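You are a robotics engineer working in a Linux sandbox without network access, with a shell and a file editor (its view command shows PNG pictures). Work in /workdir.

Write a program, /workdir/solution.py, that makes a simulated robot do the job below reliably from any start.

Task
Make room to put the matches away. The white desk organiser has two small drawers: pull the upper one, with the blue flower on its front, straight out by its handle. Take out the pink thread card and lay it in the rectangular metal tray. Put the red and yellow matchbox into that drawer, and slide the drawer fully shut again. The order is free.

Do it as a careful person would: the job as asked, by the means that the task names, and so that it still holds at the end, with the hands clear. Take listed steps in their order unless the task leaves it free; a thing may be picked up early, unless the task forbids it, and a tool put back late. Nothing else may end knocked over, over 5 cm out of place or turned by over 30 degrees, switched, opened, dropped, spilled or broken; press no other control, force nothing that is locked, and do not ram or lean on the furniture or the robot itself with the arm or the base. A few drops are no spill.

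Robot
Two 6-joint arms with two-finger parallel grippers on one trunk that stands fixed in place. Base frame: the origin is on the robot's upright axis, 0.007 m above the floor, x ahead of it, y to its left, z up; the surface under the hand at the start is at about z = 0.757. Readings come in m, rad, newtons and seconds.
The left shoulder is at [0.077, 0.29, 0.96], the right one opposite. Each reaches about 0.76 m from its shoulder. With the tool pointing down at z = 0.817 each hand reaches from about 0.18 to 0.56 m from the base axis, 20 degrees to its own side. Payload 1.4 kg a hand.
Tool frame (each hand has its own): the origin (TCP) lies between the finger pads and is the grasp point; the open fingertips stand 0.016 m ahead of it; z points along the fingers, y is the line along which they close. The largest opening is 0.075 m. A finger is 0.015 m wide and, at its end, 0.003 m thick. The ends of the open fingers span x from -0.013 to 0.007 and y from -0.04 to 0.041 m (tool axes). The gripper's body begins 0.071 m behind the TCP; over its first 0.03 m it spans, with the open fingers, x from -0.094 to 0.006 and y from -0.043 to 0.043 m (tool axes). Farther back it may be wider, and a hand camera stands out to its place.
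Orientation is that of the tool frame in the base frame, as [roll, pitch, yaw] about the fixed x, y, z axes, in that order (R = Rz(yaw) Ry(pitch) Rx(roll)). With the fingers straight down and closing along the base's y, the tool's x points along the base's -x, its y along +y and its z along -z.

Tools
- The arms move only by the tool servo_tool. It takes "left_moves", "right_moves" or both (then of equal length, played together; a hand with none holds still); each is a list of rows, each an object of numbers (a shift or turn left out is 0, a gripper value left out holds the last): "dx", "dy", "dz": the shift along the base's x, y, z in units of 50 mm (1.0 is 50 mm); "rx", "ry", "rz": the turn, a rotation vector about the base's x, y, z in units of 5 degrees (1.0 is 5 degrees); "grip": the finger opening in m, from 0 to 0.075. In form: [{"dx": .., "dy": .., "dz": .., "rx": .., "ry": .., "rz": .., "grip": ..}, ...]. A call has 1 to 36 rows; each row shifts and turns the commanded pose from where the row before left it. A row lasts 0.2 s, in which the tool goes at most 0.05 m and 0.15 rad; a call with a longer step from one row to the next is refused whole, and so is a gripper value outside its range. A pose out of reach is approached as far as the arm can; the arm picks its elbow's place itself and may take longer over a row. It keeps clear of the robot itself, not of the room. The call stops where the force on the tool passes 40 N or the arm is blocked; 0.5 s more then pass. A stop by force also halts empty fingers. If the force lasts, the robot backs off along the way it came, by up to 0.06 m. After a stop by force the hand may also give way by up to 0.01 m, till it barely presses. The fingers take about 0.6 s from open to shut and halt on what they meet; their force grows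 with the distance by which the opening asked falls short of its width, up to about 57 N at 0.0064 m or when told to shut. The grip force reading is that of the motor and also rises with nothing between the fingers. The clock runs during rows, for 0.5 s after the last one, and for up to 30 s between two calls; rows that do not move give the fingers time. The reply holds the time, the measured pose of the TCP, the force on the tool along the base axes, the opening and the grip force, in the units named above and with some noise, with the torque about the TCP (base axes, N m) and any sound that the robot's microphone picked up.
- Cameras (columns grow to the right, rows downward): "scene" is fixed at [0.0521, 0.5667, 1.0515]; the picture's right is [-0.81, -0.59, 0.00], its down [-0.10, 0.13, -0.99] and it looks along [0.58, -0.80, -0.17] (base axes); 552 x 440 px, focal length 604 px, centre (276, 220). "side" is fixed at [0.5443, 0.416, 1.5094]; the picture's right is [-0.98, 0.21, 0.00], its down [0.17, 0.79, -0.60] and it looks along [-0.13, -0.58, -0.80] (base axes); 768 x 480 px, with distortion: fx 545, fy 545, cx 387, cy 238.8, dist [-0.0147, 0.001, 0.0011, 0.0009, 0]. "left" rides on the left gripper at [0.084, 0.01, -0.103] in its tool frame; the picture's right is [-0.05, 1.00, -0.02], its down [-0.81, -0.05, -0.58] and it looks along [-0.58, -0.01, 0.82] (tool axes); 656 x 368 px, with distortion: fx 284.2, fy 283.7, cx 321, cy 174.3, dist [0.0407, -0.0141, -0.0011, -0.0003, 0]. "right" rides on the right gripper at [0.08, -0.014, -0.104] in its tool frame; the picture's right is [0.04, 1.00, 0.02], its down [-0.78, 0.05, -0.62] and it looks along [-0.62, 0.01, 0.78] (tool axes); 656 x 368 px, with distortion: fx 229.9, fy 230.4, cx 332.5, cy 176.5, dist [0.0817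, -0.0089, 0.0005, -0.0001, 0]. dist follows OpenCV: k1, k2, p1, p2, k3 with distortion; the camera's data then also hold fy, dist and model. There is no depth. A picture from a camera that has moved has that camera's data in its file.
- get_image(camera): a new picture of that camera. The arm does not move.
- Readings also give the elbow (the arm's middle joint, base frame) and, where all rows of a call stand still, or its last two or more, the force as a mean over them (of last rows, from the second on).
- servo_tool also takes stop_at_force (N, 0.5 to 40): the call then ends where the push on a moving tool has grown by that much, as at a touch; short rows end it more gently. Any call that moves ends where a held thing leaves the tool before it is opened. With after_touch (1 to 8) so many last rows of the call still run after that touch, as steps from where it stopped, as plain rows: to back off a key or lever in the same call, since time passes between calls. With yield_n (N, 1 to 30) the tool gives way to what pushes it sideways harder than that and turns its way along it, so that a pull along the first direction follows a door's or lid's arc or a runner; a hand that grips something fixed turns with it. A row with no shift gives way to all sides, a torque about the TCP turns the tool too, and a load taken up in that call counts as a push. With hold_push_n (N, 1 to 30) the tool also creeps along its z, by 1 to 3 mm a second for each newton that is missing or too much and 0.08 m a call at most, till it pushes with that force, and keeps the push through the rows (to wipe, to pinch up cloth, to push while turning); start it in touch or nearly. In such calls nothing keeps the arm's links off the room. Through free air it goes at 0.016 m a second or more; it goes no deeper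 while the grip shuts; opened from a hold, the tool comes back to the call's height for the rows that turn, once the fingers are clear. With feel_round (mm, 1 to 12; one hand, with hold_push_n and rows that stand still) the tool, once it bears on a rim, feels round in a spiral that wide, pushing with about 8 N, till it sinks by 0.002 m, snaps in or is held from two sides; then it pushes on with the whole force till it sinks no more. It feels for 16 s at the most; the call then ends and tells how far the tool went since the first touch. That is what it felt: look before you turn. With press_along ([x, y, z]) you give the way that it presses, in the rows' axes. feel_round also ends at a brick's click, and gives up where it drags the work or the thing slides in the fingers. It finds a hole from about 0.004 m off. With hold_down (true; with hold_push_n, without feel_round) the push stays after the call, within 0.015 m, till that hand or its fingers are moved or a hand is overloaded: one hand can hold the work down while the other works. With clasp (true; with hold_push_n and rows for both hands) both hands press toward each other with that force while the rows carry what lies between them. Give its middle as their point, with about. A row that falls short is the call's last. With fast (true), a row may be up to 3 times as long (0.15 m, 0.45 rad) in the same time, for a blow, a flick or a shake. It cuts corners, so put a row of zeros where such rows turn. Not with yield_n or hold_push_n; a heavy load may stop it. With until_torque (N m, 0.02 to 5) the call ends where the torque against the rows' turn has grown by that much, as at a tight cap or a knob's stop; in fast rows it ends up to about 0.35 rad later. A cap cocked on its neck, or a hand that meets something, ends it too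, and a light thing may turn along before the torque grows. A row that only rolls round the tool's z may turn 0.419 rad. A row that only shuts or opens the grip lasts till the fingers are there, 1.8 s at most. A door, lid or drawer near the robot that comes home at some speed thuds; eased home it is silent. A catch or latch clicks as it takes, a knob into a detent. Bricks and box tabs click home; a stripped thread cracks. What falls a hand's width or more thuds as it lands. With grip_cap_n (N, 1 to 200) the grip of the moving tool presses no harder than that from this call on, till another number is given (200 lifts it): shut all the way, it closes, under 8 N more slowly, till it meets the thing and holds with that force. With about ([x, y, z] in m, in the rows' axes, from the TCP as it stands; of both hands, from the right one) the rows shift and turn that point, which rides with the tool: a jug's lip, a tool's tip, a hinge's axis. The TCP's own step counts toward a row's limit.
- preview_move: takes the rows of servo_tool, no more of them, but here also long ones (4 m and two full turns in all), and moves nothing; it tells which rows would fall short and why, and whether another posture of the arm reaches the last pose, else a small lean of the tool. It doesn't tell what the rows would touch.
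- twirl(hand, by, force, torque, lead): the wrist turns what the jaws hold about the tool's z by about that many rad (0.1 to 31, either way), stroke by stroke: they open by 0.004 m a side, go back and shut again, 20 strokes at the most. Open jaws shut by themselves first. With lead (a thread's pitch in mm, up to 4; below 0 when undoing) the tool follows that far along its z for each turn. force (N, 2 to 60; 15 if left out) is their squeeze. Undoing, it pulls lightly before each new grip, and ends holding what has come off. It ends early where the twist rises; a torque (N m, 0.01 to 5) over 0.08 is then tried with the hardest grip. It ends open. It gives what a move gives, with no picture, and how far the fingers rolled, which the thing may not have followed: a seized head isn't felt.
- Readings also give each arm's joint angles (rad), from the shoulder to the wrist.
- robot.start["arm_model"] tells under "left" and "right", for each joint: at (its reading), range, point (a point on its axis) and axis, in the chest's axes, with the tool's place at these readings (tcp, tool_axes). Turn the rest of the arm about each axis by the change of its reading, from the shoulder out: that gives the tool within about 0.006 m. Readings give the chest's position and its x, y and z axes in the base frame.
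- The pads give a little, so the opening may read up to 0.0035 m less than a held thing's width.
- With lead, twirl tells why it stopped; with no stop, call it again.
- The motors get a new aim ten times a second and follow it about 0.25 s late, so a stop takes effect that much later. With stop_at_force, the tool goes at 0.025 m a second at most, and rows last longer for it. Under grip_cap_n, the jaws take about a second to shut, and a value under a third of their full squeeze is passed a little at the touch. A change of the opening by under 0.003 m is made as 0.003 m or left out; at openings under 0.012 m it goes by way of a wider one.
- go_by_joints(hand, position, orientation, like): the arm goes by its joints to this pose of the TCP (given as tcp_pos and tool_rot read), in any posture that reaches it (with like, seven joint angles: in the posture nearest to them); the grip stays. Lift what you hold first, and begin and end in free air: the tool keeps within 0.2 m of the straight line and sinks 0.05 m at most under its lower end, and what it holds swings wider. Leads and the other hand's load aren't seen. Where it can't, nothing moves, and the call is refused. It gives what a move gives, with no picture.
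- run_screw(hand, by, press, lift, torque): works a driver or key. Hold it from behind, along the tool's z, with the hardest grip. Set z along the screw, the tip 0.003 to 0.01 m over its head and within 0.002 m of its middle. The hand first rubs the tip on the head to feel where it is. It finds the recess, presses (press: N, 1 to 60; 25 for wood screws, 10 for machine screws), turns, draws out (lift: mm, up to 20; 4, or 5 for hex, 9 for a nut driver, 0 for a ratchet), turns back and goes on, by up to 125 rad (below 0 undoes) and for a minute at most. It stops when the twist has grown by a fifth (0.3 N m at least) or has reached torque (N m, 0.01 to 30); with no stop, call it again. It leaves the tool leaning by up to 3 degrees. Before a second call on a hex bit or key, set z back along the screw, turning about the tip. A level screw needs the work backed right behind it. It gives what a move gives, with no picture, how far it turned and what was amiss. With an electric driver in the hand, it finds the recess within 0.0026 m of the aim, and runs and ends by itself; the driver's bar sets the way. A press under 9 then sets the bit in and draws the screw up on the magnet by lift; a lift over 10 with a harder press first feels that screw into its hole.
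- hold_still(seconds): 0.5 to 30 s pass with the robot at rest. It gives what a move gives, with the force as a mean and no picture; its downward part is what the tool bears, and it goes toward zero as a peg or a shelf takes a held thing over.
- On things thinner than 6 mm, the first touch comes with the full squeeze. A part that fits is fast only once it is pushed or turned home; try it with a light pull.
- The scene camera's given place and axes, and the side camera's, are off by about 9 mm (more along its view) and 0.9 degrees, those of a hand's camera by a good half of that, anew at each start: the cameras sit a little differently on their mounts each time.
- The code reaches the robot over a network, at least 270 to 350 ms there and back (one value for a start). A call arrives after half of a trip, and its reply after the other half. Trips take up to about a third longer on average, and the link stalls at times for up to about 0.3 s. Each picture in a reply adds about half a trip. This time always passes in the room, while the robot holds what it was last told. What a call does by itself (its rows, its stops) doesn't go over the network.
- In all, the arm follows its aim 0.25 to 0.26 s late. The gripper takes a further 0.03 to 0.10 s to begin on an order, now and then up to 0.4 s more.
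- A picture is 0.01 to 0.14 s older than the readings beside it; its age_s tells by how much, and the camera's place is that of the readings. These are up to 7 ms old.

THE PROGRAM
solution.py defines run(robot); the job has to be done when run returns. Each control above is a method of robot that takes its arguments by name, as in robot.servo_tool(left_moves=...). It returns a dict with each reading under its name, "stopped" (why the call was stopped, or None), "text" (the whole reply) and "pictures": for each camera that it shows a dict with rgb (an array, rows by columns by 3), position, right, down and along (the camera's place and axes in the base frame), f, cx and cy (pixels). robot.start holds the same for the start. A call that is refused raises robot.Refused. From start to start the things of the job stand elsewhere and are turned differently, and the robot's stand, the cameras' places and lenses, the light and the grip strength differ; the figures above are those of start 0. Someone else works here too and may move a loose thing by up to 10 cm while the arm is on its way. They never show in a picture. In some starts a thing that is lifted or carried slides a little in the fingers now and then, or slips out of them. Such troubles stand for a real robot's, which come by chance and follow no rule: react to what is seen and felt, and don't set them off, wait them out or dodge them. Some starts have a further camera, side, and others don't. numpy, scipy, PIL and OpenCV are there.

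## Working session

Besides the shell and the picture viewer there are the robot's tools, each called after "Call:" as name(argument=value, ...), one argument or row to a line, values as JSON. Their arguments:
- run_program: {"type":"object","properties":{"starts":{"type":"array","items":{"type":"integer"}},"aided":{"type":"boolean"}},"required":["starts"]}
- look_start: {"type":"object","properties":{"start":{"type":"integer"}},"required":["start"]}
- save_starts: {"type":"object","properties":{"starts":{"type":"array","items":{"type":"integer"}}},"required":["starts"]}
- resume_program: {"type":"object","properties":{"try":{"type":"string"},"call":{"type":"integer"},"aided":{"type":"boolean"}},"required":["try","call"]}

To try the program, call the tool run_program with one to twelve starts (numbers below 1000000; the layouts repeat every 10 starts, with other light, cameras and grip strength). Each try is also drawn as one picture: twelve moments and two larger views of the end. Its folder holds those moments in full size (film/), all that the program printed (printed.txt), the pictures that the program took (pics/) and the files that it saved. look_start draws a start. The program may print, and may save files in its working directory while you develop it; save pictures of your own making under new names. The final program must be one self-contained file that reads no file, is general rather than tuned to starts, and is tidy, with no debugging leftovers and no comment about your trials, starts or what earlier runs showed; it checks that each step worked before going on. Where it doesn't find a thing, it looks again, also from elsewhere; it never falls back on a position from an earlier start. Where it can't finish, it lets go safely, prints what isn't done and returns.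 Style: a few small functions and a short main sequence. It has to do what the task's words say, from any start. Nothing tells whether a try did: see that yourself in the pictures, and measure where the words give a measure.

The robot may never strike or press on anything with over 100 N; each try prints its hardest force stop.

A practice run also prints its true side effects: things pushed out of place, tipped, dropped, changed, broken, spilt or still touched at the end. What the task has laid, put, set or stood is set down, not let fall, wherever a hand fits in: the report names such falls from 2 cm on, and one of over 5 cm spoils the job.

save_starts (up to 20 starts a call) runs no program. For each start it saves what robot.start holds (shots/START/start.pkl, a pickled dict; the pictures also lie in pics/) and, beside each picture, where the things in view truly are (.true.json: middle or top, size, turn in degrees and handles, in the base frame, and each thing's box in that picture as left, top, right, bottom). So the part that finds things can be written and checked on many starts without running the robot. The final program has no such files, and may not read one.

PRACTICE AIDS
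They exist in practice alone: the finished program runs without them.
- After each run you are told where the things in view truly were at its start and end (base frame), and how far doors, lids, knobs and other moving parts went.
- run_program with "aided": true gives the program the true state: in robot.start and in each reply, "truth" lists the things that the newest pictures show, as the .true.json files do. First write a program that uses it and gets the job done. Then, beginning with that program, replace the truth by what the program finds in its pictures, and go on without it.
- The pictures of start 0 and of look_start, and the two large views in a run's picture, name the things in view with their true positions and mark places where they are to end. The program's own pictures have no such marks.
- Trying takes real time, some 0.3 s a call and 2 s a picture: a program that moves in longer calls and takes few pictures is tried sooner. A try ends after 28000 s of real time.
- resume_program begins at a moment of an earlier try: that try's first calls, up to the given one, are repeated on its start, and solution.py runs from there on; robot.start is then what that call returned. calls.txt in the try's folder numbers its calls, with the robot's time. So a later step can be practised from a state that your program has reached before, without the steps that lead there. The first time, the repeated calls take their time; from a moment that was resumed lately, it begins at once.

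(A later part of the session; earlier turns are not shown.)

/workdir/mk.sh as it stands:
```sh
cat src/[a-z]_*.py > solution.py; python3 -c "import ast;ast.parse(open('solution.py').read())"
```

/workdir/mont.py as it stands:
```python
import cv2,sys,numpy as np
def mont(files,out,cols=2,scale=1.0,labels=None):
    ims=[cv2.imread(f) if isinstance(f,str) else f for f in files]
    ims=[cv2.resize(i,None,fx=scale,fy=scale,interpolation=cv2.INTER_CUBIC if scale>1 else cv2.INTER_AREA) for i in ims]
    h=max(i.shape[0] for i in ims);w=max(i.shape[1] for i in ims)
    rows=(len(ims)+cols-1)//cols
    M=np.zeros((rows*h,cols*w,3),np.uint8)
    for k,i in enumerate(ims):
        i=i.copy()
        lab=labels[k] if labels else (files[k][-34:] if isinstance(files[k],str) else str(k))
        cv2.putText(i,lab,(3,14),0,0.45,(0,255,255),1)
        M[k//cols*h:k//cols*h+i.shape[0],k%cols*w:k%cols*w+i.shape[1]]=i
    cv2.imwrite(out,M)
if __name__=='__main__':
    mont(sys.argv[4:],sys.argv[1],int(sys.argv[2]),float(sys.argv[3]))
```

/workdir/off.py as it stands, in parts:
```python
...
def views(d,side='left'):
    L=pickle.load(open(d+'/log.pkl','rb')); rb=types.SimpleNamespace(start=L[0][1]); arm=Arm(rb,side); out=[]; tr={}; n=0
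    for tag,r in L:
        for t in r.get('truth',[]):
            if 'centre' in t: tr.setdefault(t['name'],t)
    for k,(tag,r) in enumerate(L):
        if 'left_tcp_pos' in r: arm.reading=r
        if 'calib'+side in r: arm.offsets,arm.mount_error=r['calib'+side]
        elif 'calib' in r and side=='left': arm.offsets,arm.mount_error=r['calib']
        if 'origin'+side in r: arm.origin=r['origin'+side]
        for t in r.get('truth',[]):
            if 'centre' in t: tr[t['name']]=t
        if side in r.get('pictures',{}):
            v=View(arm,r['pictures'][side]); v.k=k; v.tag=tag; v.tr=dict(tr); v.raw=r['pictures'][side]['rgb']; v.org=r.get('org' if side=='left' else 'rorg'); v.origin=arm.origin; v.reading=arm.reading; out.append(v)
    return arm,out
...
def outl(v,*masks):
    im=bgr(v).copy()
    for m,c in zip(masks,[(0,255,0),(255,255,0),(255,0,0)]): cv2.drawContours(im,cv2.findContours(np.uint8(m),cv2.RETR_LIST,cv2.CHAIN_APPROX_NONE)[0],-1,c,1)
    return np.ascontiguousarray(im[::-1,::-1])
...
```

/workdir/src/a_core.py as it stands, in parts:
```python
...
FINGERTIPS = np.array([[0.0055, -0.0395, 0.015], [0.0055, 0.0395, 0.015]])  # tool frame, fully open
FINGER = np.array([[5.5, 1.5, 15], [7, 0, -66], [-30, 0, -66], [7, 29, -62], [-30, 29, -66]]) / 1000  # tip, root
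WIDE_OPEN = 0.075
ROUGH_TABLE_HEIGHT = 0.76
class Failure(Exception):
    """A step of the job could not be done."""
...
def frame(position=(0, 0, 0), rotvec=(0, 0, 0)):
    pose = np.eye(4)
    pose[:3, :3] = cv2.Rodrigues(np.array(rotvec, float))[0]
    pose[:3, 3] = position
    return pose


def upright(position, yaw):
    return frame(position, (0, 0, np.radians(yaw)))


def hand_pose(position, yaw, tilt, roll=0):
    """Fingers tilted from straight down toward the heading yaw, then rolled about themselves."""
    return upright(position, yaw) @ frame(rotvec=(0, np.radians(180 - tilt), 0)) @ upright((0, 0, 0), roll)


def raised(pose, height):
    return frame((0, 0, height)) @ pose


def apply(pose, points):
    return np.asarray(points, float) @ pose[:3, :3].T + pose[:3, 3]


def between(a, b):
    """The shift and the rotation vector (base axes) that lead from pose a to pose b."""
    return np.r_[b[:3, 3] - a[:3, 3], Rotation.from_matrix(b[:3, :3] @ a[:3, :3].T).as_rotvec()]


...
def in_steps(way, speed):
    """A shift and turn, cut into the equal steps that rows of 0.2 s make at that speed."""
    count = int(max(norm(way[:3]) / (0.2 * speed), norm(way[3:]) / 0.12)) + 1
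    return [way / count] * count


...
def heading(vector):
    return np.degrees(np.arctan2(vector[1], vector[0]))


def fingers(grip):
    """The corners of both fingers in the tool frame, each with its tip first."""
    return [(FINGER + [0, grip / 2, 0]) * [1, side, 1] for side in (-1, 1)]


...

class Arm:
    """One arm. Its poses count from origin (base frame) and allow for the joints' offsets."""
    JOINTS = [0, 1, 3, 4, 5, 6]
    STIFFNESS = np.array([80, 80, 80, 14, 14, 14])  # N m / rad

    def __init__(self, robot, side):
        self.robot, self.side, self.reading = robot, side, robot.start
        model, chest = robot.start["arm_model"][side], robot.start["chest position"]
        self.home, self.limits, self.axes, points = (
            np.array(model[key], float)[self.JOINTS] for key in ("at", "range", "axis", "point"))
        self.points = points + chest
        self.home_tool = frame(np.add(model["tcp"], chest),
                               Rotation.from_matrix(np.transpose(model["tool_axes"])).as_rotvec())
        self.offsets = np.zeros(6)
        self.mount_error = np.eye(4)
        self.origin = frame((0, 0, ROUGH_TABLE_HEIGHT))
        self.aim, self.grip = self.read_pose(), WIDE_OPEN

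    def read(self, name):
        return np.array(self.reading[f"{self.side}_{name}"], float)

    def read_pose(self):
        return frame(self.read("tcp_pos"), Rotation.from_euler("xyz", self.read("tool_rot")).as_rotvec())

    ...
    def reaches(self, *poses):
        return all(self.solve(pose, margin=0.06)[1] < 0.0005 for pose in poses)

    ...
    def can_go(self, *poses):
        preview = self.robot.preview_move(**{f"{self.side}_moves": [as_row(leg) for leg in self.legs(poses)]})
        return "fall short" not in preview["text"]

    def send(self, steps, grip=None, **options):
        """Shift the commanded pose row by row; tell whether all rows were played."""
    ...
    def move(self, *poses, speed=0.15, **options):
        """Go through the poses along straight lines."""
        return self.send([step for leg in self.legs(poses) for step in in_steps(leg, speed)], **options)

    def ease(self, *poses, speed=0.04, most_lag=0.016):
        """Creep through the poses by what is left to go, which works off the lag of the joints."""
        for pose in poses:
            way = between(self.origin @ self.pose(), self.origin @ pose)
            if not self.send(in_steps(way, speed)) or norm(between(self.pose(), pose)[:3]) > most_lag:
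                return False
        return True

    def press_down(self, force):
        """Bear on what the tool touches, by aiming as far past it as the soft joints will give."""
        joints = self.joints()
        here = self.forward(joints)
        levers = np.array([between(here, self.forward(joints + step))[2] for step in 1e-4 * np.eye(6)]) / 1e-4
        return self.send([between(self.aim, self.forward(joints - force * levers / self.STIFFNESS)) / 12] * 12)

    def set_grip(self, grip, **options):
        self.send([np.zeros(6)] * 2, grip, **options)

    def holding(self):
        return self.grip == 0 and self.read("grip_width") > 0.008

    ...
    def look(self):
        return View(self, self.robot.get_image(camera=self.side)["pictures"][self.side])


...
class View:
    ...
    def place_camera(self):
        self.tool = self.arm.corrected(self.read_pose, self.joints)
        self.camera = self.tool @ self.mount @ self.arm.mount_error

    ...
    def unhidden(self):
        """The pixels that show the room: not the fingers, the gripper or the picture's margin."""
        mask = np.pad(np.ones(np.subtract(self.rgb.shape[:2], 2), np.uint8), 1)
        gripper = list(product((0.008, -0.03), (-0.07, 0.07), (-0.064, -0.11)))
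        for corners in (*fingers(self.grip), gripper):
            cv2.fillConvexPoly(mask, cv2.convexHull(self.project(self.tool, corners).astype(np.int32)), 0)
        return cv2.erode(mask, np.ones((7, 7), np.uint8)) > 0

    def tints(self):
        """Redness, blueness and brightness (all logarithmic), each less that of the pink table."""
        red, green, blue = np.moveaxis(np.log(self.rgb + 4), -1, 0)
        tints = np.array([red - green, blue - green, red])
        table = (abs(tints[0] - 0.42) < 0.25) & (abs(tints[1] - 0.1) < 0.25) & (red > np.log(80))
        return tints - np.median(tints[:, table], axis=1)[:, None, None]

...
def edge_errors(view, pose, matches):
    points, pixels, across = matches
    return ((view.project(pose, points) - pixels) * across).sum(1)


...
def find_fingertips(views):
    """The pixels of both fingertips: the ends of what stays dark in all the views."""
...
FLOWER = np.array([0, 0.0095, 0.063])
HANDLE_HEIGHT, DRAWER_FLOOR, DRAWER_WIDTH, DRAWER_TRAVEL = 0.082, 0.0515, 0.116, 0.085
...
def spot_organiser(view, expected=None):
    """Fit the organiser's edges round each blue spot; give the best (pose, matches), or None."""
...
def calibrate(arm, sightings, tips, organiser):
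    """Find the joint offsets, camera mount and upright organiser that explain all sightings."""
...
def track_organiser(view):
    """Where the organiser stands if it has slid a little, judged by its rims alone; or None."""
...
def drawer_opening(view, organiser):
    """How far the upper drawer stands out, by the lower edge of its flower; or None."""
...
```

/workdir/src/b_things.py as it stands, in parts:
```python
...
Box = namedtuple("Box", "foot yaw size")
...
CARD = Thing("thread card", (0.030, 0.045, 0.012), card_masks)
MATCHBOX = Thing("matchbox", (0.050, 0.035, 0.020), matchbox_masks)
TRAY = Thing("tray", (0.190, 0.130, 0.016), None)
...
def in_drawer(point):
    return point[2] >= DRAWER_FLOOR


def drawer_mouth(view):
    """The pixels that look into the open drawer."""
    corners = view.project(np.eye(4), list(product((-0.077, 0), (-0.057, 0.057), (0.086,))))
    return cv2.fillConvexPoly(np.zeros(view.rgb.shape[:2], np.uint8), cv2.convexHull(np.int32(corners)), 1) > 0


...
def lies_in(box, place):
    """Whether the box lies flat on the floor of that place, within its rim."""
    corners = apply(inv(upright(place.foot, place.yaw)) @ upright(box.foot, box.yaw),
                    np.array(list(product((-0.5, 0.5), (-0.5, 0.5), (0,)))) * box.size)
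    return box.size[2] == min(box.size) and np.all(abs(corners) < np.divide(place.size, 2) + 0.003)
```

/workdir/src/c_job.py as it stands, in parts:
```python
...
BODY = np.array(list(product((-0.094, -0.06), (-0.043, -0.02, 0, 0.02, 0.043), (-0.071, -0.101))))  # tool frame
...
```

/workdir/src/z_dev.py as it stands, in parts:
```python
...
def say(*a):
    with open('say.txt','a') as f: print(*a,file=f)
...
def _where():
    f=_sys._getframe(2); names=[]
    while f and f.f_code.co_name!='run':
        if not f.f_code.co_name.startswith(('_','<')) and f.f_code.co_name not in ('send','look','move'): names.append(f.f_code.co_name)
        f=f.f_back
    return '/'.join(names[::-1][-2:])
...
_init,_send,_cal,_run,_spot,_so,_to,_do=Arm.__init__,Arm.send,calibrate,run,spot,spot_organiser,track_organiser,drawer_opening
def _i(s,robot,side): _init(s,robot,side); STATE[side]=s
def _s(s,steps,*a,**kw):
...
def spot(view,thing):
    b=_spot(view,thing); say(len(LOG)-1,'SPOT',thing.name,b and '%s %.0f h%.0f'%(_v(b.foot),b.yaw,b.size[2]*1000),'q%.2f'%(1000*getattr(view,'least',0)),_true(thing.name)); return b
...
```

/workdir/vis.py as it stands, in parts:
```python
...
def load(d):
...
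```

```bash
cd /workdir && for s in 11 15 16 17 18 19 20; do echo $s; grep -h -B1 HELD runs/012_start$s/say.txt | grep -v "^--" | sed 's/lag.*) g/g/' | paste - - | sed 's/travel.travel//' ; done; cat > t15.py <<'E'
from off import *
ims=[]
for d,ks,th in (('runs/012_start11',(77,85),MATCHBOX),('runs/012_start22',(44,55,66,77),CARD)):
    arm,V=views(d)
    for v in V:
        if v.k in ks:
            m=th.masks(*v.tints()); im=outl(v,m['whole']&v.unhidden(),drawer_mouth(v))
            ims.append(im if th is MATCHBOX else cv2.resize(im[220:330,250:400],(328,240),interpolation=cv2.INTER_CUBIC))
cv2.imwrite('v/a.png',np.vstack([np.hstack(ims[:2]),np.hstack(ims[2:])]))
E
python3 t15.py
```

```text
11
58 L  t109 tip (-116 -224 49) g45.3 7.3  	59 HELD card true (-119 -223 51) 143 tilt 0 box true (-121 -5 10) 140 tilt 0
84 L  t149 tip (-46 -2 109) g34.7 10.0  	85 HELD card true (-119 -231 10) 142 tilt 0 box true (-66 -8 118) 4 tilt 4
15
60 L  t113 tip (-257 -265 50) g44.6 11.6  	61 HELD card true (-260 -265 50) 132 tilt 4 box true (-279 -30 10) 97 tilt 0
98 L  t156 tip (-44 -2 108) g49.7 12.1  	99 HELD card true (-255 -265 10) 131 tilt 0 box true (-50 -3 115) 89 tilt 14
16
60 L  t111 tip (-165 -236 53) g44.3 13.4  	61 HELD card true (-165 -235 53) 130 tilt 4 box true (-254 -7 10) 162 tilt 0
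95 L  t153 tip (-44 -0 107) g34.9 9.5  	96 HELD card true (-163 -235 10) 130 tilt 0 box true (-48 -2 114) 179 tilt 6
17
66 L  t117 tip (-256 -251 54) g45.1 7.8  	67 HELD card true (-259 -246 55) 128 tilt 1 box true (-230 17 10) 72 tilt 0
100 L  t165 tip (-44 2 107) g49.6 11.8  	101 HELD card true (-255 -248 10) 127 tilt 0 box true (-45 -1 115) 91 tilt 1
18
58 L  t111 tip (-245 -287 51) g45.1 6.4  	59 HELD card true (-248 -287 51) 125 tilt 0 box true (-188 1 10) 20 tilt 0
84 L  t150 tip (-45 0 107) g49.6 8.7  	85 HELD card true (-245 -287 10) 125 tilt 0 box true (-49 -2 116) 90 tilt 1
19
58 L  t109 tip (-132 -162 46) g45.1 10.4  	59 HELD card true (-128 -165 49) 148 tilt 1 box true (-300 -26 10) 17 tilt 0
92 L  t158 tip (-44 2 108) g49.9 9.3  	93 HELD card true (-123 -167 10) 147 tilt 0 box true (-45 1 115) 89 tilt 1
20
58 L  t112 tip (-159 -344 51) g45.0 6.1  	59 HELD card true (-156 -345 51) 128 tilt 1 box true (-102 -104 10) 35 tilt 0
84 L  t155 tip (-45 -1 111) g34.6 11.5  	85 HELD card true (-151 -348 10) 128 tilt 0 box true (-48 -1 119) 0 tilt 1
```

View /workdir/v/a.png

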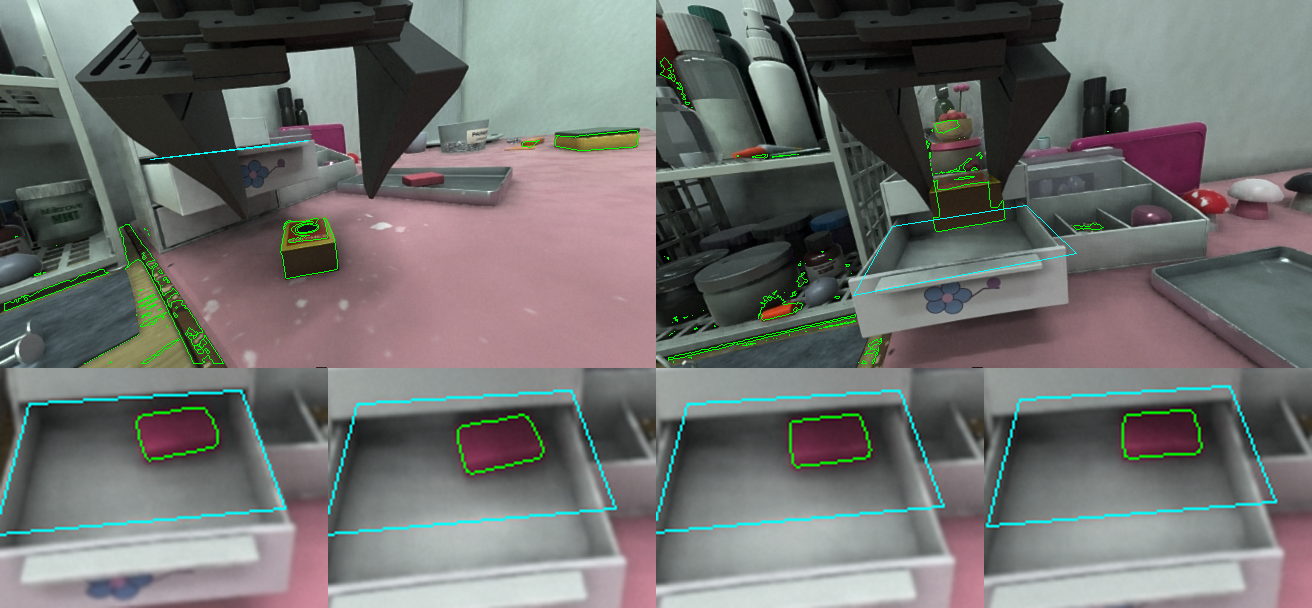

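```bash
cd /workdir && ls runs/012_start11/film | head -30; cat > t16.py <<'E'
from off import *
st=pickle.load(open('shots/0/start.pkl','rb')); rb=types.SimpleNamespace(start=st); L=Arm(rb,'left'); T=L.read_pose()
ims=[]
for cam in ('scene','side'):
    p=st['pictures'][cam]; R=np.array([p['right'],p['down'],p['along']])
    def pr(P):
        q=(apply(T,P)-p['position'])@R.T; return q[:,:2]/q[:,2:]*p['f']+[p['cx'],p['cy']]
    s=3; im=cv2.resize(np.uint8(255*(p['rgb'][...,::-1]/255)**0.6),None,fx=s,fy=s,interpolation=cv2.INTER_CUBIC)
    for P,c in ((np.vstack(fingers(0.075)),(0,255,0)),(BODY,(0,0,255))):
        for u in pr(P): cv2.circle(im,tuple(int(x*s) for x in u),3,c,-1)
    c=(pr([[0,0,-0.05]])[0]*s).astype(int); x0=max(c[0]-330,0); y0=max(c[1]-270,0)
    ims.append(im[y0:y0+540,x0:x0+660])
mont(ims,'v/a.png')
E
python3 t16.py
```

```text
00_0s.png
01_12s.png
02_34s.png
03_47s.png
04_63s.png
05_76s.png
06_97s.png
07_109s.png
08_130s.png
09_149s.png
10_178s.png
11_190s.png
```

View /workdir/v/a.png

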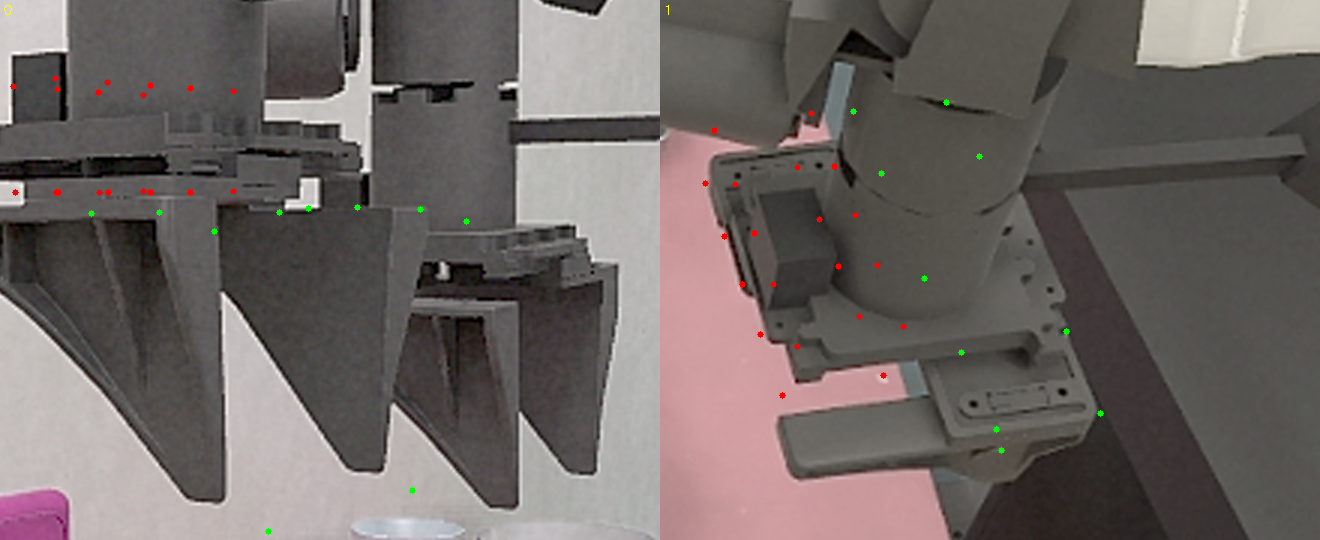

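```bash
cd /workdir && cp -r src old/src_012 && python3 - <<'E'
s=open('src/a_core.py').read()
s=s.replace('''FINGER = np.array([[5.5, 1.5, 15], [7, 0, -66], [-30, 0, -66], [7, 29, -62], [-30, 29, -66]]) / 1000  # tip, root
''','''FINGER = np.array([((5.5, 0, 15), (7, 0, -66)), ((5.5, 3, 15), (7, 29, -62)), ((-7, 3, 15), (-30, 29, -66)),
                   ((-7, 3, 15), (-92, 6, -62)), ((-30, 20, -64), (-92, 20, -64))]) / 1000  # its long edges
''')
s=s.replace('''    """The corners of both fingers in the tool frame, each with its tip first."""
    return [(FINGER + [0, grip / 2, 0]) * [1, side, 1] for side in (-1, 1)]
''','''    """Points on the edges of either finger at that opening, in the tool frame."""
    points = np.linspace(FINGER[:, 0], FINGER[:, 1], 24).reshape(-1, 3) + [0, grip / 2, 0]
    return [points, points * [1, -1, 1]]
''')
s=s.replace('''class Arm:
    """One arm. Its poses count from origin (base frame) and allow for the joints' offsets."""''','''class Organiser:
    """How far the organiser has slid since it was first seen, and how far its drawer stands out."""

    def __init__(self):
        self.slid, self.opening = np.eye(4), 0.0


class Arm:
    """One arm. Its poses count from the organiser and allow for the joints' offsets."""''')
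s=s.replace('''    def __init__(self, robot, side):
        self.robot, self.side, self.reading = robot, side, robot.start''','''    def __init__(self, robot, side, organiser):
        self.robot, self.side, self.organiser, self.reading = robot, side, organiser, robot.start''')
s=s.replace('''        self.origin = frame((0, 0, ROUGH_TABLE_HEIGHT))
        self.aim, self.grip = self.read_pose(), WIDE_OPEN
''','''        self.anchor = frame((0, 0, ROUGH_TABLE_HEIGHT))  # where this arm first sees the organiser (base frame)
        self.aim, self.grip = self.read_pose(), WIDE_OPEN

    @property
    def origin(self):
        return self.anchor @ self.organiser.slid
''')
s+='''

def follow_organiser(view):
    """Bring its place and its drawer's opening up to date; tell whether the view shows them."""
    pose = track_organiser(view)
    opening = None if pose is None else drawer_opening(view, pose)
    if opening is None:
        return False
    organiser = view.arm.organiser
    organiser.slid = organiser.slid @ upright((*pose[:2, 3], 0), heading(pose[:, 0]))
    organiser.opening = np.clip(opening, 0, DRAWER_TRAVEL)
    view.place_camera()
    return True
'''
open('src/a_core.py','w').write(s)
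s=open('off.py').read()
s=s.replace("arm=Arm(rb,side)","arm=Arm(rb,side,Organiser())").replace("arm.origin=","arm.anchor=")
open('off.py','w').write(s)
s=open('src/z_dev.py').read()
s=s.replace("def _i(s,robot,side): _init(s,robot,side)","def _i(s,robot,side,o): _init(s,robot,side,o)").replace("('send','look','move')","('send','look','move','travel')")
open('src/z_dev.py','w').write(s)
E
tail -c 900 src/a_core.py | head -8
cat > src/c_job.py <<'E'


# ---------------------------------------------------------------- getting about

TIP = frame((-0.0055, 0, -0.015))  # the tool's origin as seen from between the fingertips
LOAD = np.array([(-0.024, y, 0.021) for y in (-0.02, 0, 0.02)])  # the far edge of a held thing (tool frame)
DRAWER_VIEW = hand_pose((-0.085, 0, 0.195), 0, 29)
LANE = -0.17  # up to this x a hand passes the open drawer at any height
SEARCH_PLACES = [(-0.2, -0.06, 0), (-0.18, -0.25, 0), (-0.1, -0.12, 0), (-0.28, 0.02, 0), (-0.28, -0.16, 0),
                 (-0.14, 0.04, 0), (-0.04, 0, DRAWER_FLOOR), (-0.2, -0.38, 0)]
FREE_PLACE = Box(np.array([-0.21, 0, 0]), 0, (0.12, 0.12, 0.02))


def is_clear(arm, pose, grip):
    """Whether the hand at this pose keeps off the organiser, its drawer and what stands round it."""
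    front = -1000 * arm.organiser.opening
    obstacles = np.array([((0, -65, 86), (120, 65, 118)), ((0, -330, 0), (120, 65, 46)),  # organiser
                          ((-2, -50, 118), (120, 42, 220)), ((-15, 68, 0), (200, 400, 330)),  # snow globe, rack
                          ((front - 12, -60, 46), (front + 2, 60, 85)), ((front, -60, 44), (0, 60, 47)),  # drawer
                          ((front, -60, 46), (120, -58, 85)), ((front, 58, 46), (120, 60, 85))])
    points = 1000 * apply(pose, np.vstack(fingers(grip) + [LOAD] * bool(arm.holding())))[:, None]
    return not np.all((points > obstacles[:, 0] - 2) & (points < obstacles[:, 1] + 2), axis=2).any()


def route(arm, pose):
    """The way to the pose along the free lane in front of the organiser."""
    return [frame((min(0, LANE - end[0, 3]), 0, 0)) @ end for end in (arm.pose(), pose)] + [pose]


def travel(arm, pose, **options):
    return arm.move(*route(arm, pose), **options)


def park(right):
    right.move(inv(right.origin) @ hand_pose((0.22, -0.45, 1.0), 0, 0))


def look_at(arm, place):
    """A picture of the place from as steeply above as the arm reaches."""
    for tilt in (15, 20, 25, 30, 35, 45):
        pose = hand_pose(place, arm.bearing(place), tilt) @ frame((0.015, 0, -0.15))
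        if is_clear(arm, pose, WIDE_OPEN) and arm.reaches(pose):
            break
    travel(arm, DRAWER_VIEW if in_drawer(place) else pose)
    view = arm.look()
    if in_drawer(place):
        follow_organiser(view)
    return view


def find(arm, thing, *likely_places):
    """Look round for the thing, and measure it in a picture aimed at it."""
    for place in (*likely_places, *SEARCH_PLACES):
        for _ in range(3):
            box = spot(look_at(arm, place), thing)
            if box is None:
                break
            if norm(box.foot - place) < 0.04 or (in_drawer(place) and in_drawer(box.foot)):
                return box
            place = box.foot
    raise Failure(f"the {thing.name} is not to be seen")


# ---------------------------------------------------------------- finding the organiser

def survey(arm):
    """Look for the organiser from afar and anchor the arm roughly there."""
    for position, yaw in (((0.40, 0.17, 0.18), 0), ((0.40, 0.05, 0.18), -15), ((0.40, 0.30, 0.18), 5),
                          ((0.44, 0.12, 0.16), 0), ((0.33, 0.20, 0.18), 0)):
        arm.move(hand_pose(position, yaw, 35), grip=WIDE_OPEN)
        fit = spot_organiser(arm.look())
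        if fit:
            arm.anchor = arm.anchor @ upright(fit[1][:3, 3], heading(fit[1][:, 0]))
            return
    raise Failure("the organiser is not to be seen")


def study(arm, needed, viewpoints):
    """Calibrate the arm on so many good pictures of the organiser, and anchor it there."""
    views, sightings = [arm.look()], []
    for viewpoint in viewpoints:
        arm.move(hand_pose(*viewpoint), grip=WIDE_OPEN)
        views.append(arm.look())
        fit = spot_organiser(views[-1], expected=np.eye(4))
        if fit:
            good = abs(edge_errors(views[-1], fit[1], fit[2])) < 1
            sightings.append((views[-1], [part[good] for part in fit[2]]))
        if len(sightings) == needed:
            arm.anchor = arm.anchor @ calibrate(arm, sightings, find_fingertips(views), fit[1])
            return
    raise Failure(f"the {arm.side} camera does not show the organiser clearly")


def get_bearings(left, right):
    park(right)
    survey(left)
    study(left, 4, [((-0.11, 0, 0.16), 0, 35), ((-0.11, 0.01, 0.115), -5, 38), ((-0.11, 0, 0.14), 0, 55, 45),
                    ((-0.10, -0.01, 0.115), 5, 70, 90), ((-0.11, -0.03, 0.14), 8, 65, 70),
                    ((-0.10, -0.02, 0.15), 0, 45, 25), ((-0.12, -0.02, 0.14), 0, 38)])
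    left.move(hand_pose((-0.12, 0.12, 0.16), 10, 55, 45))
    right.anchor = left.anchor
    study(right, 3, [((-0.13, -0.20, 0.18), 35, 35), ((-0.08, -0.16, 0.16), 30, 42),
                     ((-0.09, -0.15, 0.17), 20, 42, -30), ((-0.11, -0.16, 0.15), 28, 42, -15),
                     ((-0.11, -0.18, 0.15), 35, 40), ((-0.12, -0.15, 0.17), 25, 38)])
    right.move(STANDBY)


# ---------------------------------------------------------------- the drawer

HOLD = hand_pose((0.068, -0.212, 0.057), 35, 62, -90) @ TIP  # fingers across a partition of the low half
STANDBY = frame((-0.16, -0.08, 0.11)) @ HOLD
HALF_TURNED = hand_pose((-0.14, 0, 0.16), 10, 55, 45)


def inspect_drawer(arm):
    """How far the drawer stands out."""
    for position in ((-0.11, 0, 0.16), (-0.13, -0.04, 0.17), (-0.13, 0.02, 0.14)):
        travel(arm, hand_pose(position, 0, 35), grip=WIDE_OPEN)
        if follow_organiser(arm.look()):
            return arm.organiser.opening
    raise Failure("the drawer is not to be seen")


def drawer_inside(arm):
    opening = arm.organiser.opening
    return Box(np.array([-opening / 2 - 0.001, 0, DRAWER_FLOOR]), 0, (opening, DRAWER_WIDTH, 0.033))


def front_pose(arm):
    """The fingertips level at the foot of the drawers' front, one above the other."""
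    for yaw, tilt in ((20, 80), (28, 80), (28, 74), (28, 68)):
        pose = hand_pose((0, -0.015, 0), yaw, tilt, 90) @ TIP
        if arm.reaches(*(frame((x, 0, HANDLE_HEIGHT)) @ pose for x in (0, -DRAWER_TRAVEL - 0.03))):
            return pose
    raise Failure("the drawer is out of reach")


def pull(arm, front, opening):
    """Pinch the handle and draw the drawer out to its stop."""
    def at(x):
        return frame((x, 0, HANDLE_HEIGHT)) @ front

    away = at(-DRAWER_TRAVEL - 0.03)
    arm.move(HALF_TURNED, raised(away, 0.02), at(-opening - 0.03), grip=0.024)
    if arm.ease(at(-opening - 0.018), at(-opening - 0.004)):
        arm.set_grip(0, grip_cap_n=35)
        pinched, way = arm.pose(), opening - DRAWER_TRAVEL - 0.001
        if 0.0015 < arm.read("grip_width") < 0.008:
            arm.ease(*(frame((share * way, 0, 0)) @ pinched for share in (0.3, 0.8, 1)), most_lag=0.04)
        arm.set_grip(0.03)
    arm.move(away, raised(away, 0.02), HALF_TURNED, speed=0.1)


def push(arm, front, opening):
    """Ease the drawer home with the shut fingers on its front, under the handle."""
    def at(x):
        return frame((x, 0, FLOWER[2])) @ front

    away = at(-DRAWER_TRAVEL - 0.03)
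    arm.move(HALF_TURNED, raised(away, 0.02), at(-opening - 0.03), grip=0)
    if arm.ease(at(-opening - 0.016), at(-0.6 * opening - 0.01), at(-0.01), most_lag=0.04):
        arm.ease(at(0.003), speed=0.008)
    arm.move(away, raised(away, 0.02), HALF_TURNED, speed=0.1)


def slide_drawer(left, right, slide, is_there):
    """Pull or push the drawer, with the organiser held down, till it is seen to be there."""
    opening = inspect_drawer(left)
    for force in (17, 22, 22, 22):
        if is_there(opening):
            break
        front = front_pose(left)
        right.move(STANDBY, frame((-0.06, -0.04, 0.06)) @ HOLD, raised(HOLD, 0.025), grip=0)
        if right.ease(raised(HOLD, 0.012), HOLD) and right.press_down(force):
            slide(left, front, opening)
        right.move(HOLD, raised(HOLD, 0.03), speed=0.07)
        right.move(frame((-0.06, -0.04, 0.06)) @ HOLD, STANDBY)
        opening = inspect_drawer(left)
    park(right)
    if not is_there(opening):
        raise Failure(f"the drawer stays {opening:.3f} m open")


def open_drawer(left, right):
    slide_drawer(left, right, pull, lambda opening: opening > DRAWER_TRAVEL - 0.006)


def shut_drawer(left, right):
    slide_drawer(left, right, push, lambda opening: opening < 0.0012)


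# ---------------------------------------------------------------- picking and placing

def approaches(arm, foot, yaw, grip, roll=0):
    """Clear ways within reach, each a list of poses, that bring the fingertips down to the foot point."""
    heights = (0.052 if in_drawer(foot) else 0.04, 0.028, 0.012, 0)
    for tilt, slant in product((36, 40, 44, 49, 55, 30) if in_drawer(foot) else (36, 30, 40, 22, 14), (0, 0.4, 0.8)):
        way = [upright(foot, yaw) @ hand_pose((0.002 - slant * height, 0, 0.002 + height), 0, tilt, roll) @ TIP
               for height in heights]
        if (all(is_clear(arm, pose, grip) for pose in way) and arm.reaches(way[0], way[-1])
                and arm.can_go(*route(arm, way[0]), way[-1], frame((-0.008, 0, 0)) @ way[-1])):
            yield way


def grasps(arm, box):
    """Ways to take the box, each with its finger opening; the squarest and roomiest first."""
    bearing = 0 if in_drawer(box.foot) else arm.bearing(box.foot)
    sides = sorted((((box.yaw + 90 * k - bearing + 90) % 180 - 90, box.size[1 - k]) for k in (0, 1)),
                   key=lambda side: abs(side[0]) - 1000 * side[1])
    for skew, (turn, width), spare in product((0, -8, 8, -16, 16), sides, (0.04, 0.02, 0.014)):
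        grip = min(width + spare, WIDE_OPEN)
        span = abs(box.foot[1]) + grip / 2 * np.cos(np.radians(turn + skew))
        hemmed_in = in_drawer(box.foot) and (span > DRAWER_WIDTH / 2 or box.foot[0] > -0.025)
        if abs(turn + skew) < 65 and not hemmed_in:
            for way in approaches(arm, box.foot, bearing + turn + skew, grip):
                yield way, grip


def drags(arm, box):
    """Ways to set the shut fingers on the box, each with a shift toward the open."""
    goal = drawer_inside(arm).foot if in_drawer(box.foot) else (LANE, box.foot[1], 0)
    for off_middle, share, roll in product((-0.002, -0.008, 0.005), (1, 0.7, 0.4), (0, 45, -45, 70, -70)):
        shift = frame(share * (goal - box.foot))
        for way in approaches(arm, box.foot + (off_middle, 0, box.size[2]), 0, 0, roll):
            if is_clear(arm, shift @ way[-1], 0):
                yield way, shift


def drag(arm, box):
    """Draw a thing that the fingers can't get round into the open, with their tips on its top."""
    way, shift = next(drags(arm, box), (None, None))
    if way is None:
        raise Failure("there is no room for the fingers")
    if travel(arm, way[0], grip=0) and arm.ease(*way[1:]) and arm.press_down(3):
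        arm.send(in_steps(between(arm.origin, arm.origin @ shift), 0.025))
        way = [shift @ pose for pose in way]
    arm.move(*way[::-1], speed=0.06)


def pick(arm, thing, box, wary):
    """Take the thing, aiming by a last look from close by. If wary, only if that look shows it."""
    way, grip = next(grasps(arm, box), (None, None))
    if way is None:
        return drag(arm, box)
    travel(arm, way[0], grip=grip)
    seen = spot(arm.look(), thing)
    if seen and norm(seen.foot - box.foot) < 0.014:
        way = [frame(seen.foot - box.foot) @ pose for pose in way]
    elif wary:
        return
    if arm.ease(*way[1:]):
        arm.set_grip(0, grip_cap_n=10)
    arm.move(*way[-2::-1], speed=0.06)


def lay(arm, place):
    """Set the held thing down as near the middle of the place as the arm reaches; tell if it was."""
    grip = arm.read("grip_width") + 0.014
    room = np.maximum(np.divide(place.size[:2], 2) - 0.042, 0)
    offsets = sorted(product(np.linspace(-room[0], room[0], 7), np.linspace(-room[1], room[1], 3), (0,)), key=norm)
    way = next((way for foot in apply(upright(place.foot, place.yaw), offsets) for way in
                approaches(arm, foot, 0 if in_drawer(foot) else arm.bearing(foot), grip)), None)
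    if way is None:
        raise Failure("its place is out of reach")
    if not (arm.holding() and travel(arm, way[0])):
        return False
    down = arm.ease(*way[1:]) and arm.holding()
    if down:
        arm.set_grip(grip)
    arm.move(*way[-2::-1], speed=0.06)
    return down


def bring(arm, thing, likely_place, locate_place):
    """Carry the thing over, again if it is missed or slips, till it is seen to lie in its place."""
    laid = False
    for _ in range(8):
        if not arm.holding():
            arm.set_grip(WIDE_OPEN)
            box = find(arm, thing, likely_place)
            if laid and lies_in(box, locate_place(arm, box.foot)):
                return
            pick(arm, thing, box, wary=norm(box.foot - likely_place) > 0.004)
            laid, likely_place = False, box.foot
        if arm.holding():
            place = locate_place(arm)
            laid = lay(arm, place)
            likely_place = place.foot if laid else arm.pose()[:3, 3] * [1, 1, 0]
    raise Failure(f"the {thing.name} keeps slipping away")


# ---------------------------------------------------------------- the job

def locate_tray(arm, *near):
    return find(arm, TRAY, *near)


def locate_drawer(arm, *near):
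    if not near:
        look_at(arm, drawer_inside(arm).foot)
    return drawer_inside(arm)


def run(robot):
    organiser = Organiser()
    left, right = Arm(robot, "left", organiser), Arm(robot, "right", organiser)
    try:
        get_bearings(left, right)
        park(right)
        box = find(left, MATCHBOX)
        if box.foot[0] > -0.155 and box.foot[1] > -0.12:
            bring(left, MATCHBOX, box.foot, lambda *_: FREE_PLACE)
            box = FREE_PLACE
        open_drawer(left, right)
        bring(left, CARD, drawer_inside(left).foot, locate_tray)
        bring(left, MATCHBOX, box.foot, locate_drawer)
        shut_drawer(left, right)
        print("done")
    except Failure as trouble:
        print("Not done:", trouble)
E
cat > t14.py <<'E'
from off import *
lay_=pickle.load(open('lay.pkl','rb'))
Arm.can_go=lambda *a: True
def desc(p):
    t=np.degrees(np.arccos(-p[2,2])); y=heading(p[:,2]); r=heading((inv(hand_pose((0,0,0),y,t))@p)[:,0]); return t,y,r
for st in map(int,sys.argv[1:]):
  O,tr=lay_[st]; rb=types.SimpleNamespace(start=pickle.load(open(f'shots/{st}/start.pkl','rb'))); L=Arm(rb,'left',Organiser()); L.anchor=O; L.organiser.opening=.084
  for x in range(10,-66,-12):
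    o=f'{x:4d} '
    for y in (33,20,8,-8,-20,-33):
        b=Box(np.array([x/1000,y/1000,DRAWER_FLOOR]),12,CARD.size); t=time.time()
        w,g=next(grasps(L,b),(None,None))
        if w: s='t%.0f y%.0f g%.0f'%(*desc(w[0])[:2],g*1000)
        else:
            w,sh=next(drags(L,b),(None,None))
            s='D t%.0f r%.0f o%.0f s%.0f'%(desc(w[0])[0],desc(w[0])[2],apply(w[-1],(.0055,0,.015))[0]*1000-x,norm(sh[:3,3])*1000) if w else 'NONE'
        o+=s+' | '
    print(o)
E
python3 t14.py 0 9
```

```text
None, None] * [1, 0, 0]
    spokes = np.c_[0 * angles, np.cos(angles), np.sin(angles)]
    blue = view.blue_patches()
    inner, outer = (sum(sample(blue, view.project(organiser, centres + radius * spokes)).mean(1) for radius in radii)
                    for radii in ((0.007, 0.0085, 0.010), (0.0115, 0.013, 0.0145)))
    return openings[(inner - outer).argmax()] if (inner - outer).max() > 0.45 else None


  10 NONE | NONE | NONE | NONE | NONE | NONE | 
  -2 D t44 r70 o0 s37 | D t44 r70 o0 s32 | D t44 r70 o0 s29 | D t44 r70 o0 s29 | D t44 r70 o0 s32 | D t44 r-70 o0 s37 | 
 -14 D t49 r0 o0 s44 | D t49 r0 o0 s35 | D t49 r0 o0 s30 | D t49 r0 o0 s30 | D t49 r0 o0 s35 | D t49 r0 o0 s44 | 
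 -26 D t44 r0 o0 s37 | D t44 r0 o0 s26 | t49 y12 g65 | t44 y-4 g59 | D t44 r0 o0 s26 | D t44 r0 o0 s37 | 
 -38 D t36 r0 o0 s33 | D t36 r0 o0 s21 | t44 y12 g65 | t40 y-4 g59 | D t36 r0 o0 s21 | D t36 r0 o0 s33 | 
 -50 D t36 r0 o0 s34 | D t36 r0 o0 s21 | t36 y4 g65 | t36 y4 g59 | D t36 r0 o0 s21 | D t36 r0 o0 s34 | 
 -62 D t36 r0 o0 s38 | D t36 r0 o0 s28 | D t36 r0 o0 s21 | D t36 r0 o0 s21 | D t36 r0 o0 s28 | D t36 r0 o0 s38 | 
  10 NONE | NONE | NONE | NONE | NONE | NONE | 
  -2 D t44 r70 o0 s37 | D t44 r70 o0 s32 | D t44 r70 o0 s29 | D t44 r70 o0 s29 | D t44 r70 o0 s32 | D t44 r-70 o0 s37 | 
 -14 D t49 r0 o0 s44 | D t49 r0 o0 s35 | D t49 r0 o0 s30 | D t49 r0 o0 s30 | D t49 r0 o0 s35 | D t49 r0 o0 s44 | 
 -26 D t44 r0 o0 s37 | D t44 r0 o0 s26 | t49 y12 g65 | t44 y-4 g59 | D t44 r0 o0 s26 | D t44 r0 o0 s37 | 
 -38 D t36 r0 o0 s33 | D t36 r0 o0 s21 | t44 y12 g65 | t40 y-4 g59 | D t36 r0 o0 s21 | D t36 r0 o0 s33 | 
 -50 D t36 r0 o0 s34 | D t36 r0 o0 s21 | t36 y4 g65 | t36 y4 g59 | D t36 r0 o0 s21 | D t36 r0 o0 s34 | 
 -62 D t36 r0 o0 s38 | D t36 r0 o0 s28 | D t36 r0 o0 s21 | D t36 r0 o0 s21 | D t36 r0 o0 s28 | D t36 r0 o0 s38 | 
```

```bash
cd /workdir && cat > t17.py <<'E'
from off import *
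lay_=pickle.load(open('lay.pkl','rb'))
O,tr=lay_[0]; rb=types.SimpleNamespace(start=pickle.load(open(f'shots/0/start.pkl','rb'))); L=Arm(rb,'left',Organiser()); L.anchor=O; L.organiser.opening=.083
for y in (30,0,-30):
  for roll in (45,70,90,-45,-70,-90):
    o=f'y{y} r{roll}: '
    for tilt in (36,40,44,49,55):
        ok=[x for x in range(-60,20,2) if is_clear(L,hand_pose((x/1000,y/1000,.0655),0,tilt,roll)@TIP,0)]
        ok2=[x for x in ok if any(all(is_clear(L,hand_pose((x/1000-s*h,y/1000,.0655+h),0,tilt,roll)@TIP,0) for h in (.052,.028,.012)) for s in (0,.4,.8))]
        o+=f' t{tilt}[{min(ok)},{max(ok)}/{max(ok2)}]{"" if L.reaches(hand_pose((0,y/1000,.0655),0,tilt,roll)@TIP) else "X"}' if ok2 else ' -'
    print(o)
E
python3 t17.py
```

```text
y30 r45:  t36[-50,-26/-26] t40[-46,-18/-18] t44[-42,-10/-10] t49[-34,-8/-8] t55[-18,-6/-6]
y30 r70:  t36[-44,-6/-6] t40[-40,-4/-4] t44[-32,-2/-2] t49[-22,0/0] t55[0,2/2]
y30 r90:  t36[-44,0/0] t40[-40,2/2] t44[-32,4/4] t49[-20,6/6] t55[2,8/8]
y30 r-45:  t36[-50,-38/-38] t40[-46,-30/-30] t44[-42,-22/-22] t49[-34,-16/-16] t55[-18,-10/-10]
y30 r-70:  - - - - -
y30 r-90:  - - - - -
y0 r45:  t36[-50,-22/-22] t40[-46,-14/-14] t44[-42,-10/-10] t49[-34,-8/-8] t55[-18,-6/-6]
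y0 r70:  t36[-44,-6/-6] t40[-40,-4/-4] t44[-32,-2/-2] t49[-22,0/0] t55[0,2/2]
y0 r90:  t36[-44,0/0] t40[-40,2/2] t44[-32,4/4] t49[-20,6/6] -
y0 r-45:  t36[-50,-26/-26] t40[-46,-18/-18] t44[-42,-12/-12] t49[-34,-8/-8] t55[-18,-6/-6]
y0 r-70:  t36[-44,-14/-14] t40[-40,-8/-8] t44[-32,-2/-2] t49[-22,0/0] t55[0,2/2]
y0 r-90:  t36[-44,0/0] t40[-40,2/2] t44[-32,4/4] t49[-20,6/6] -
y-30 r45:  t36[-50,-14/-14] t40[-46,-12/-12] t44[-42,-10/-10] t49[-34,-8/-8] t55[-18,-6/-6]
y-30 r70:  - - - - -
y-30 r90:  - - - - -
y-30 r-45:  t36[-50,-26/-26] t40[-46,-18/-18] t44[-42,-10/-10] t49[-34,-8/-8] t55[-18,-6/-6]
y-30 r-70:  t36[-44,-6/-6] t40[-40,-4/-4] t44[-32,-2/-2] t49[-22,0/0] t55[0,2/2]
y-30 r-90:  t36[-44,0/0] t40[-40,2/2] t44[-32,4/4] t49[-20,6/6] t55[2,8/8]
```

```bash
cd /workdir && sed -i 's/product((-0.002, -0.008, 0.005), (1, 0.7, 0.4), (0, 45, -45, 70, -70))/product((-0.004, -0.011, 0.005), (1, 0.7, 0.4), (0, 90, -90))/' src/c_job.py && python3 t14.py 0 | head -3 && sh mk.sh; cat > brief.sh <<'E'
# short account of the tries of a run
for d in runs/$1_*; do echo "== $d"; grep -h "!!\|heard\|Traceback\|Error\|left the\|slid " $d/say.txt | cut -c1-230; grep -h "SPOT\|TRACK\|OPENING\|press_down\|pick/set_grip" $d/say.txt | python3 -c "
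import sys,re
o=''
for l in sys.stdin:
    w=l.split()
    if w[1]=='TRACK': n=re.findall(r'-?\d+\.\d*',l); o+=' T('+(','.join('%.0f'%float(n[i]) for i in (0,1,5)) if n else 'None')+')'
    elif w[1]=='OPENING': o+='o'+w[2]
    elif w[1]=='SPOT':
        if w[2]=='tray': o+=' t'+('?' if 'None' in l else ''); continue
        P=[list(map(int,m.split())) for m in re.findall(r'\(([-\d ]+)\)',l)]
        o+=' '+w[2][0].replace('t','c')+('?' if 'None' in l else '(%d,%d)'%tuple(P[0][:2])+('' if len(P)<2 or max(abs(P[0][0]-P[1][0]),abs(P[0][1]-P[1][1]))<7 else '!%d,%d'%(P[0][0]-P[1][0],P[0][1]-P[1][1])))
    elif 'drag/press' in l: o+=' DRAG'
    elif 'pick/set' in l: o+=' GRIP'+re.search(r' g([\d.]+)',l)[1]
print(o)"; done
E
```

```text
  10 D t40 r90 o-9 s44 | D t40 r90 o-9 s40 | D t40 r90 o-9 s38 | D t40 r90 o-9 s38 | D t40 r-90 o-9 s40 | D t40 r-90 o-9 s44 | 
  -2 D t36 r90 o-2 s53 | D t36 r90 o-2 s46 | D t36 r90 o-2 s42 | D t36 r90 o-2 s42 | D t36 r-90 o-2 s46 | D t36 r-90 o-2 s53 | 
 -14 D t49 r0 o-2 s44 | D t49 r0 o-2 s35 | D t49 r0 o-2 s30 | D t49 r0 o-2 s30 | D t49 r0 o-2 s35 | D t49 r0 o-2 s44 | 
```

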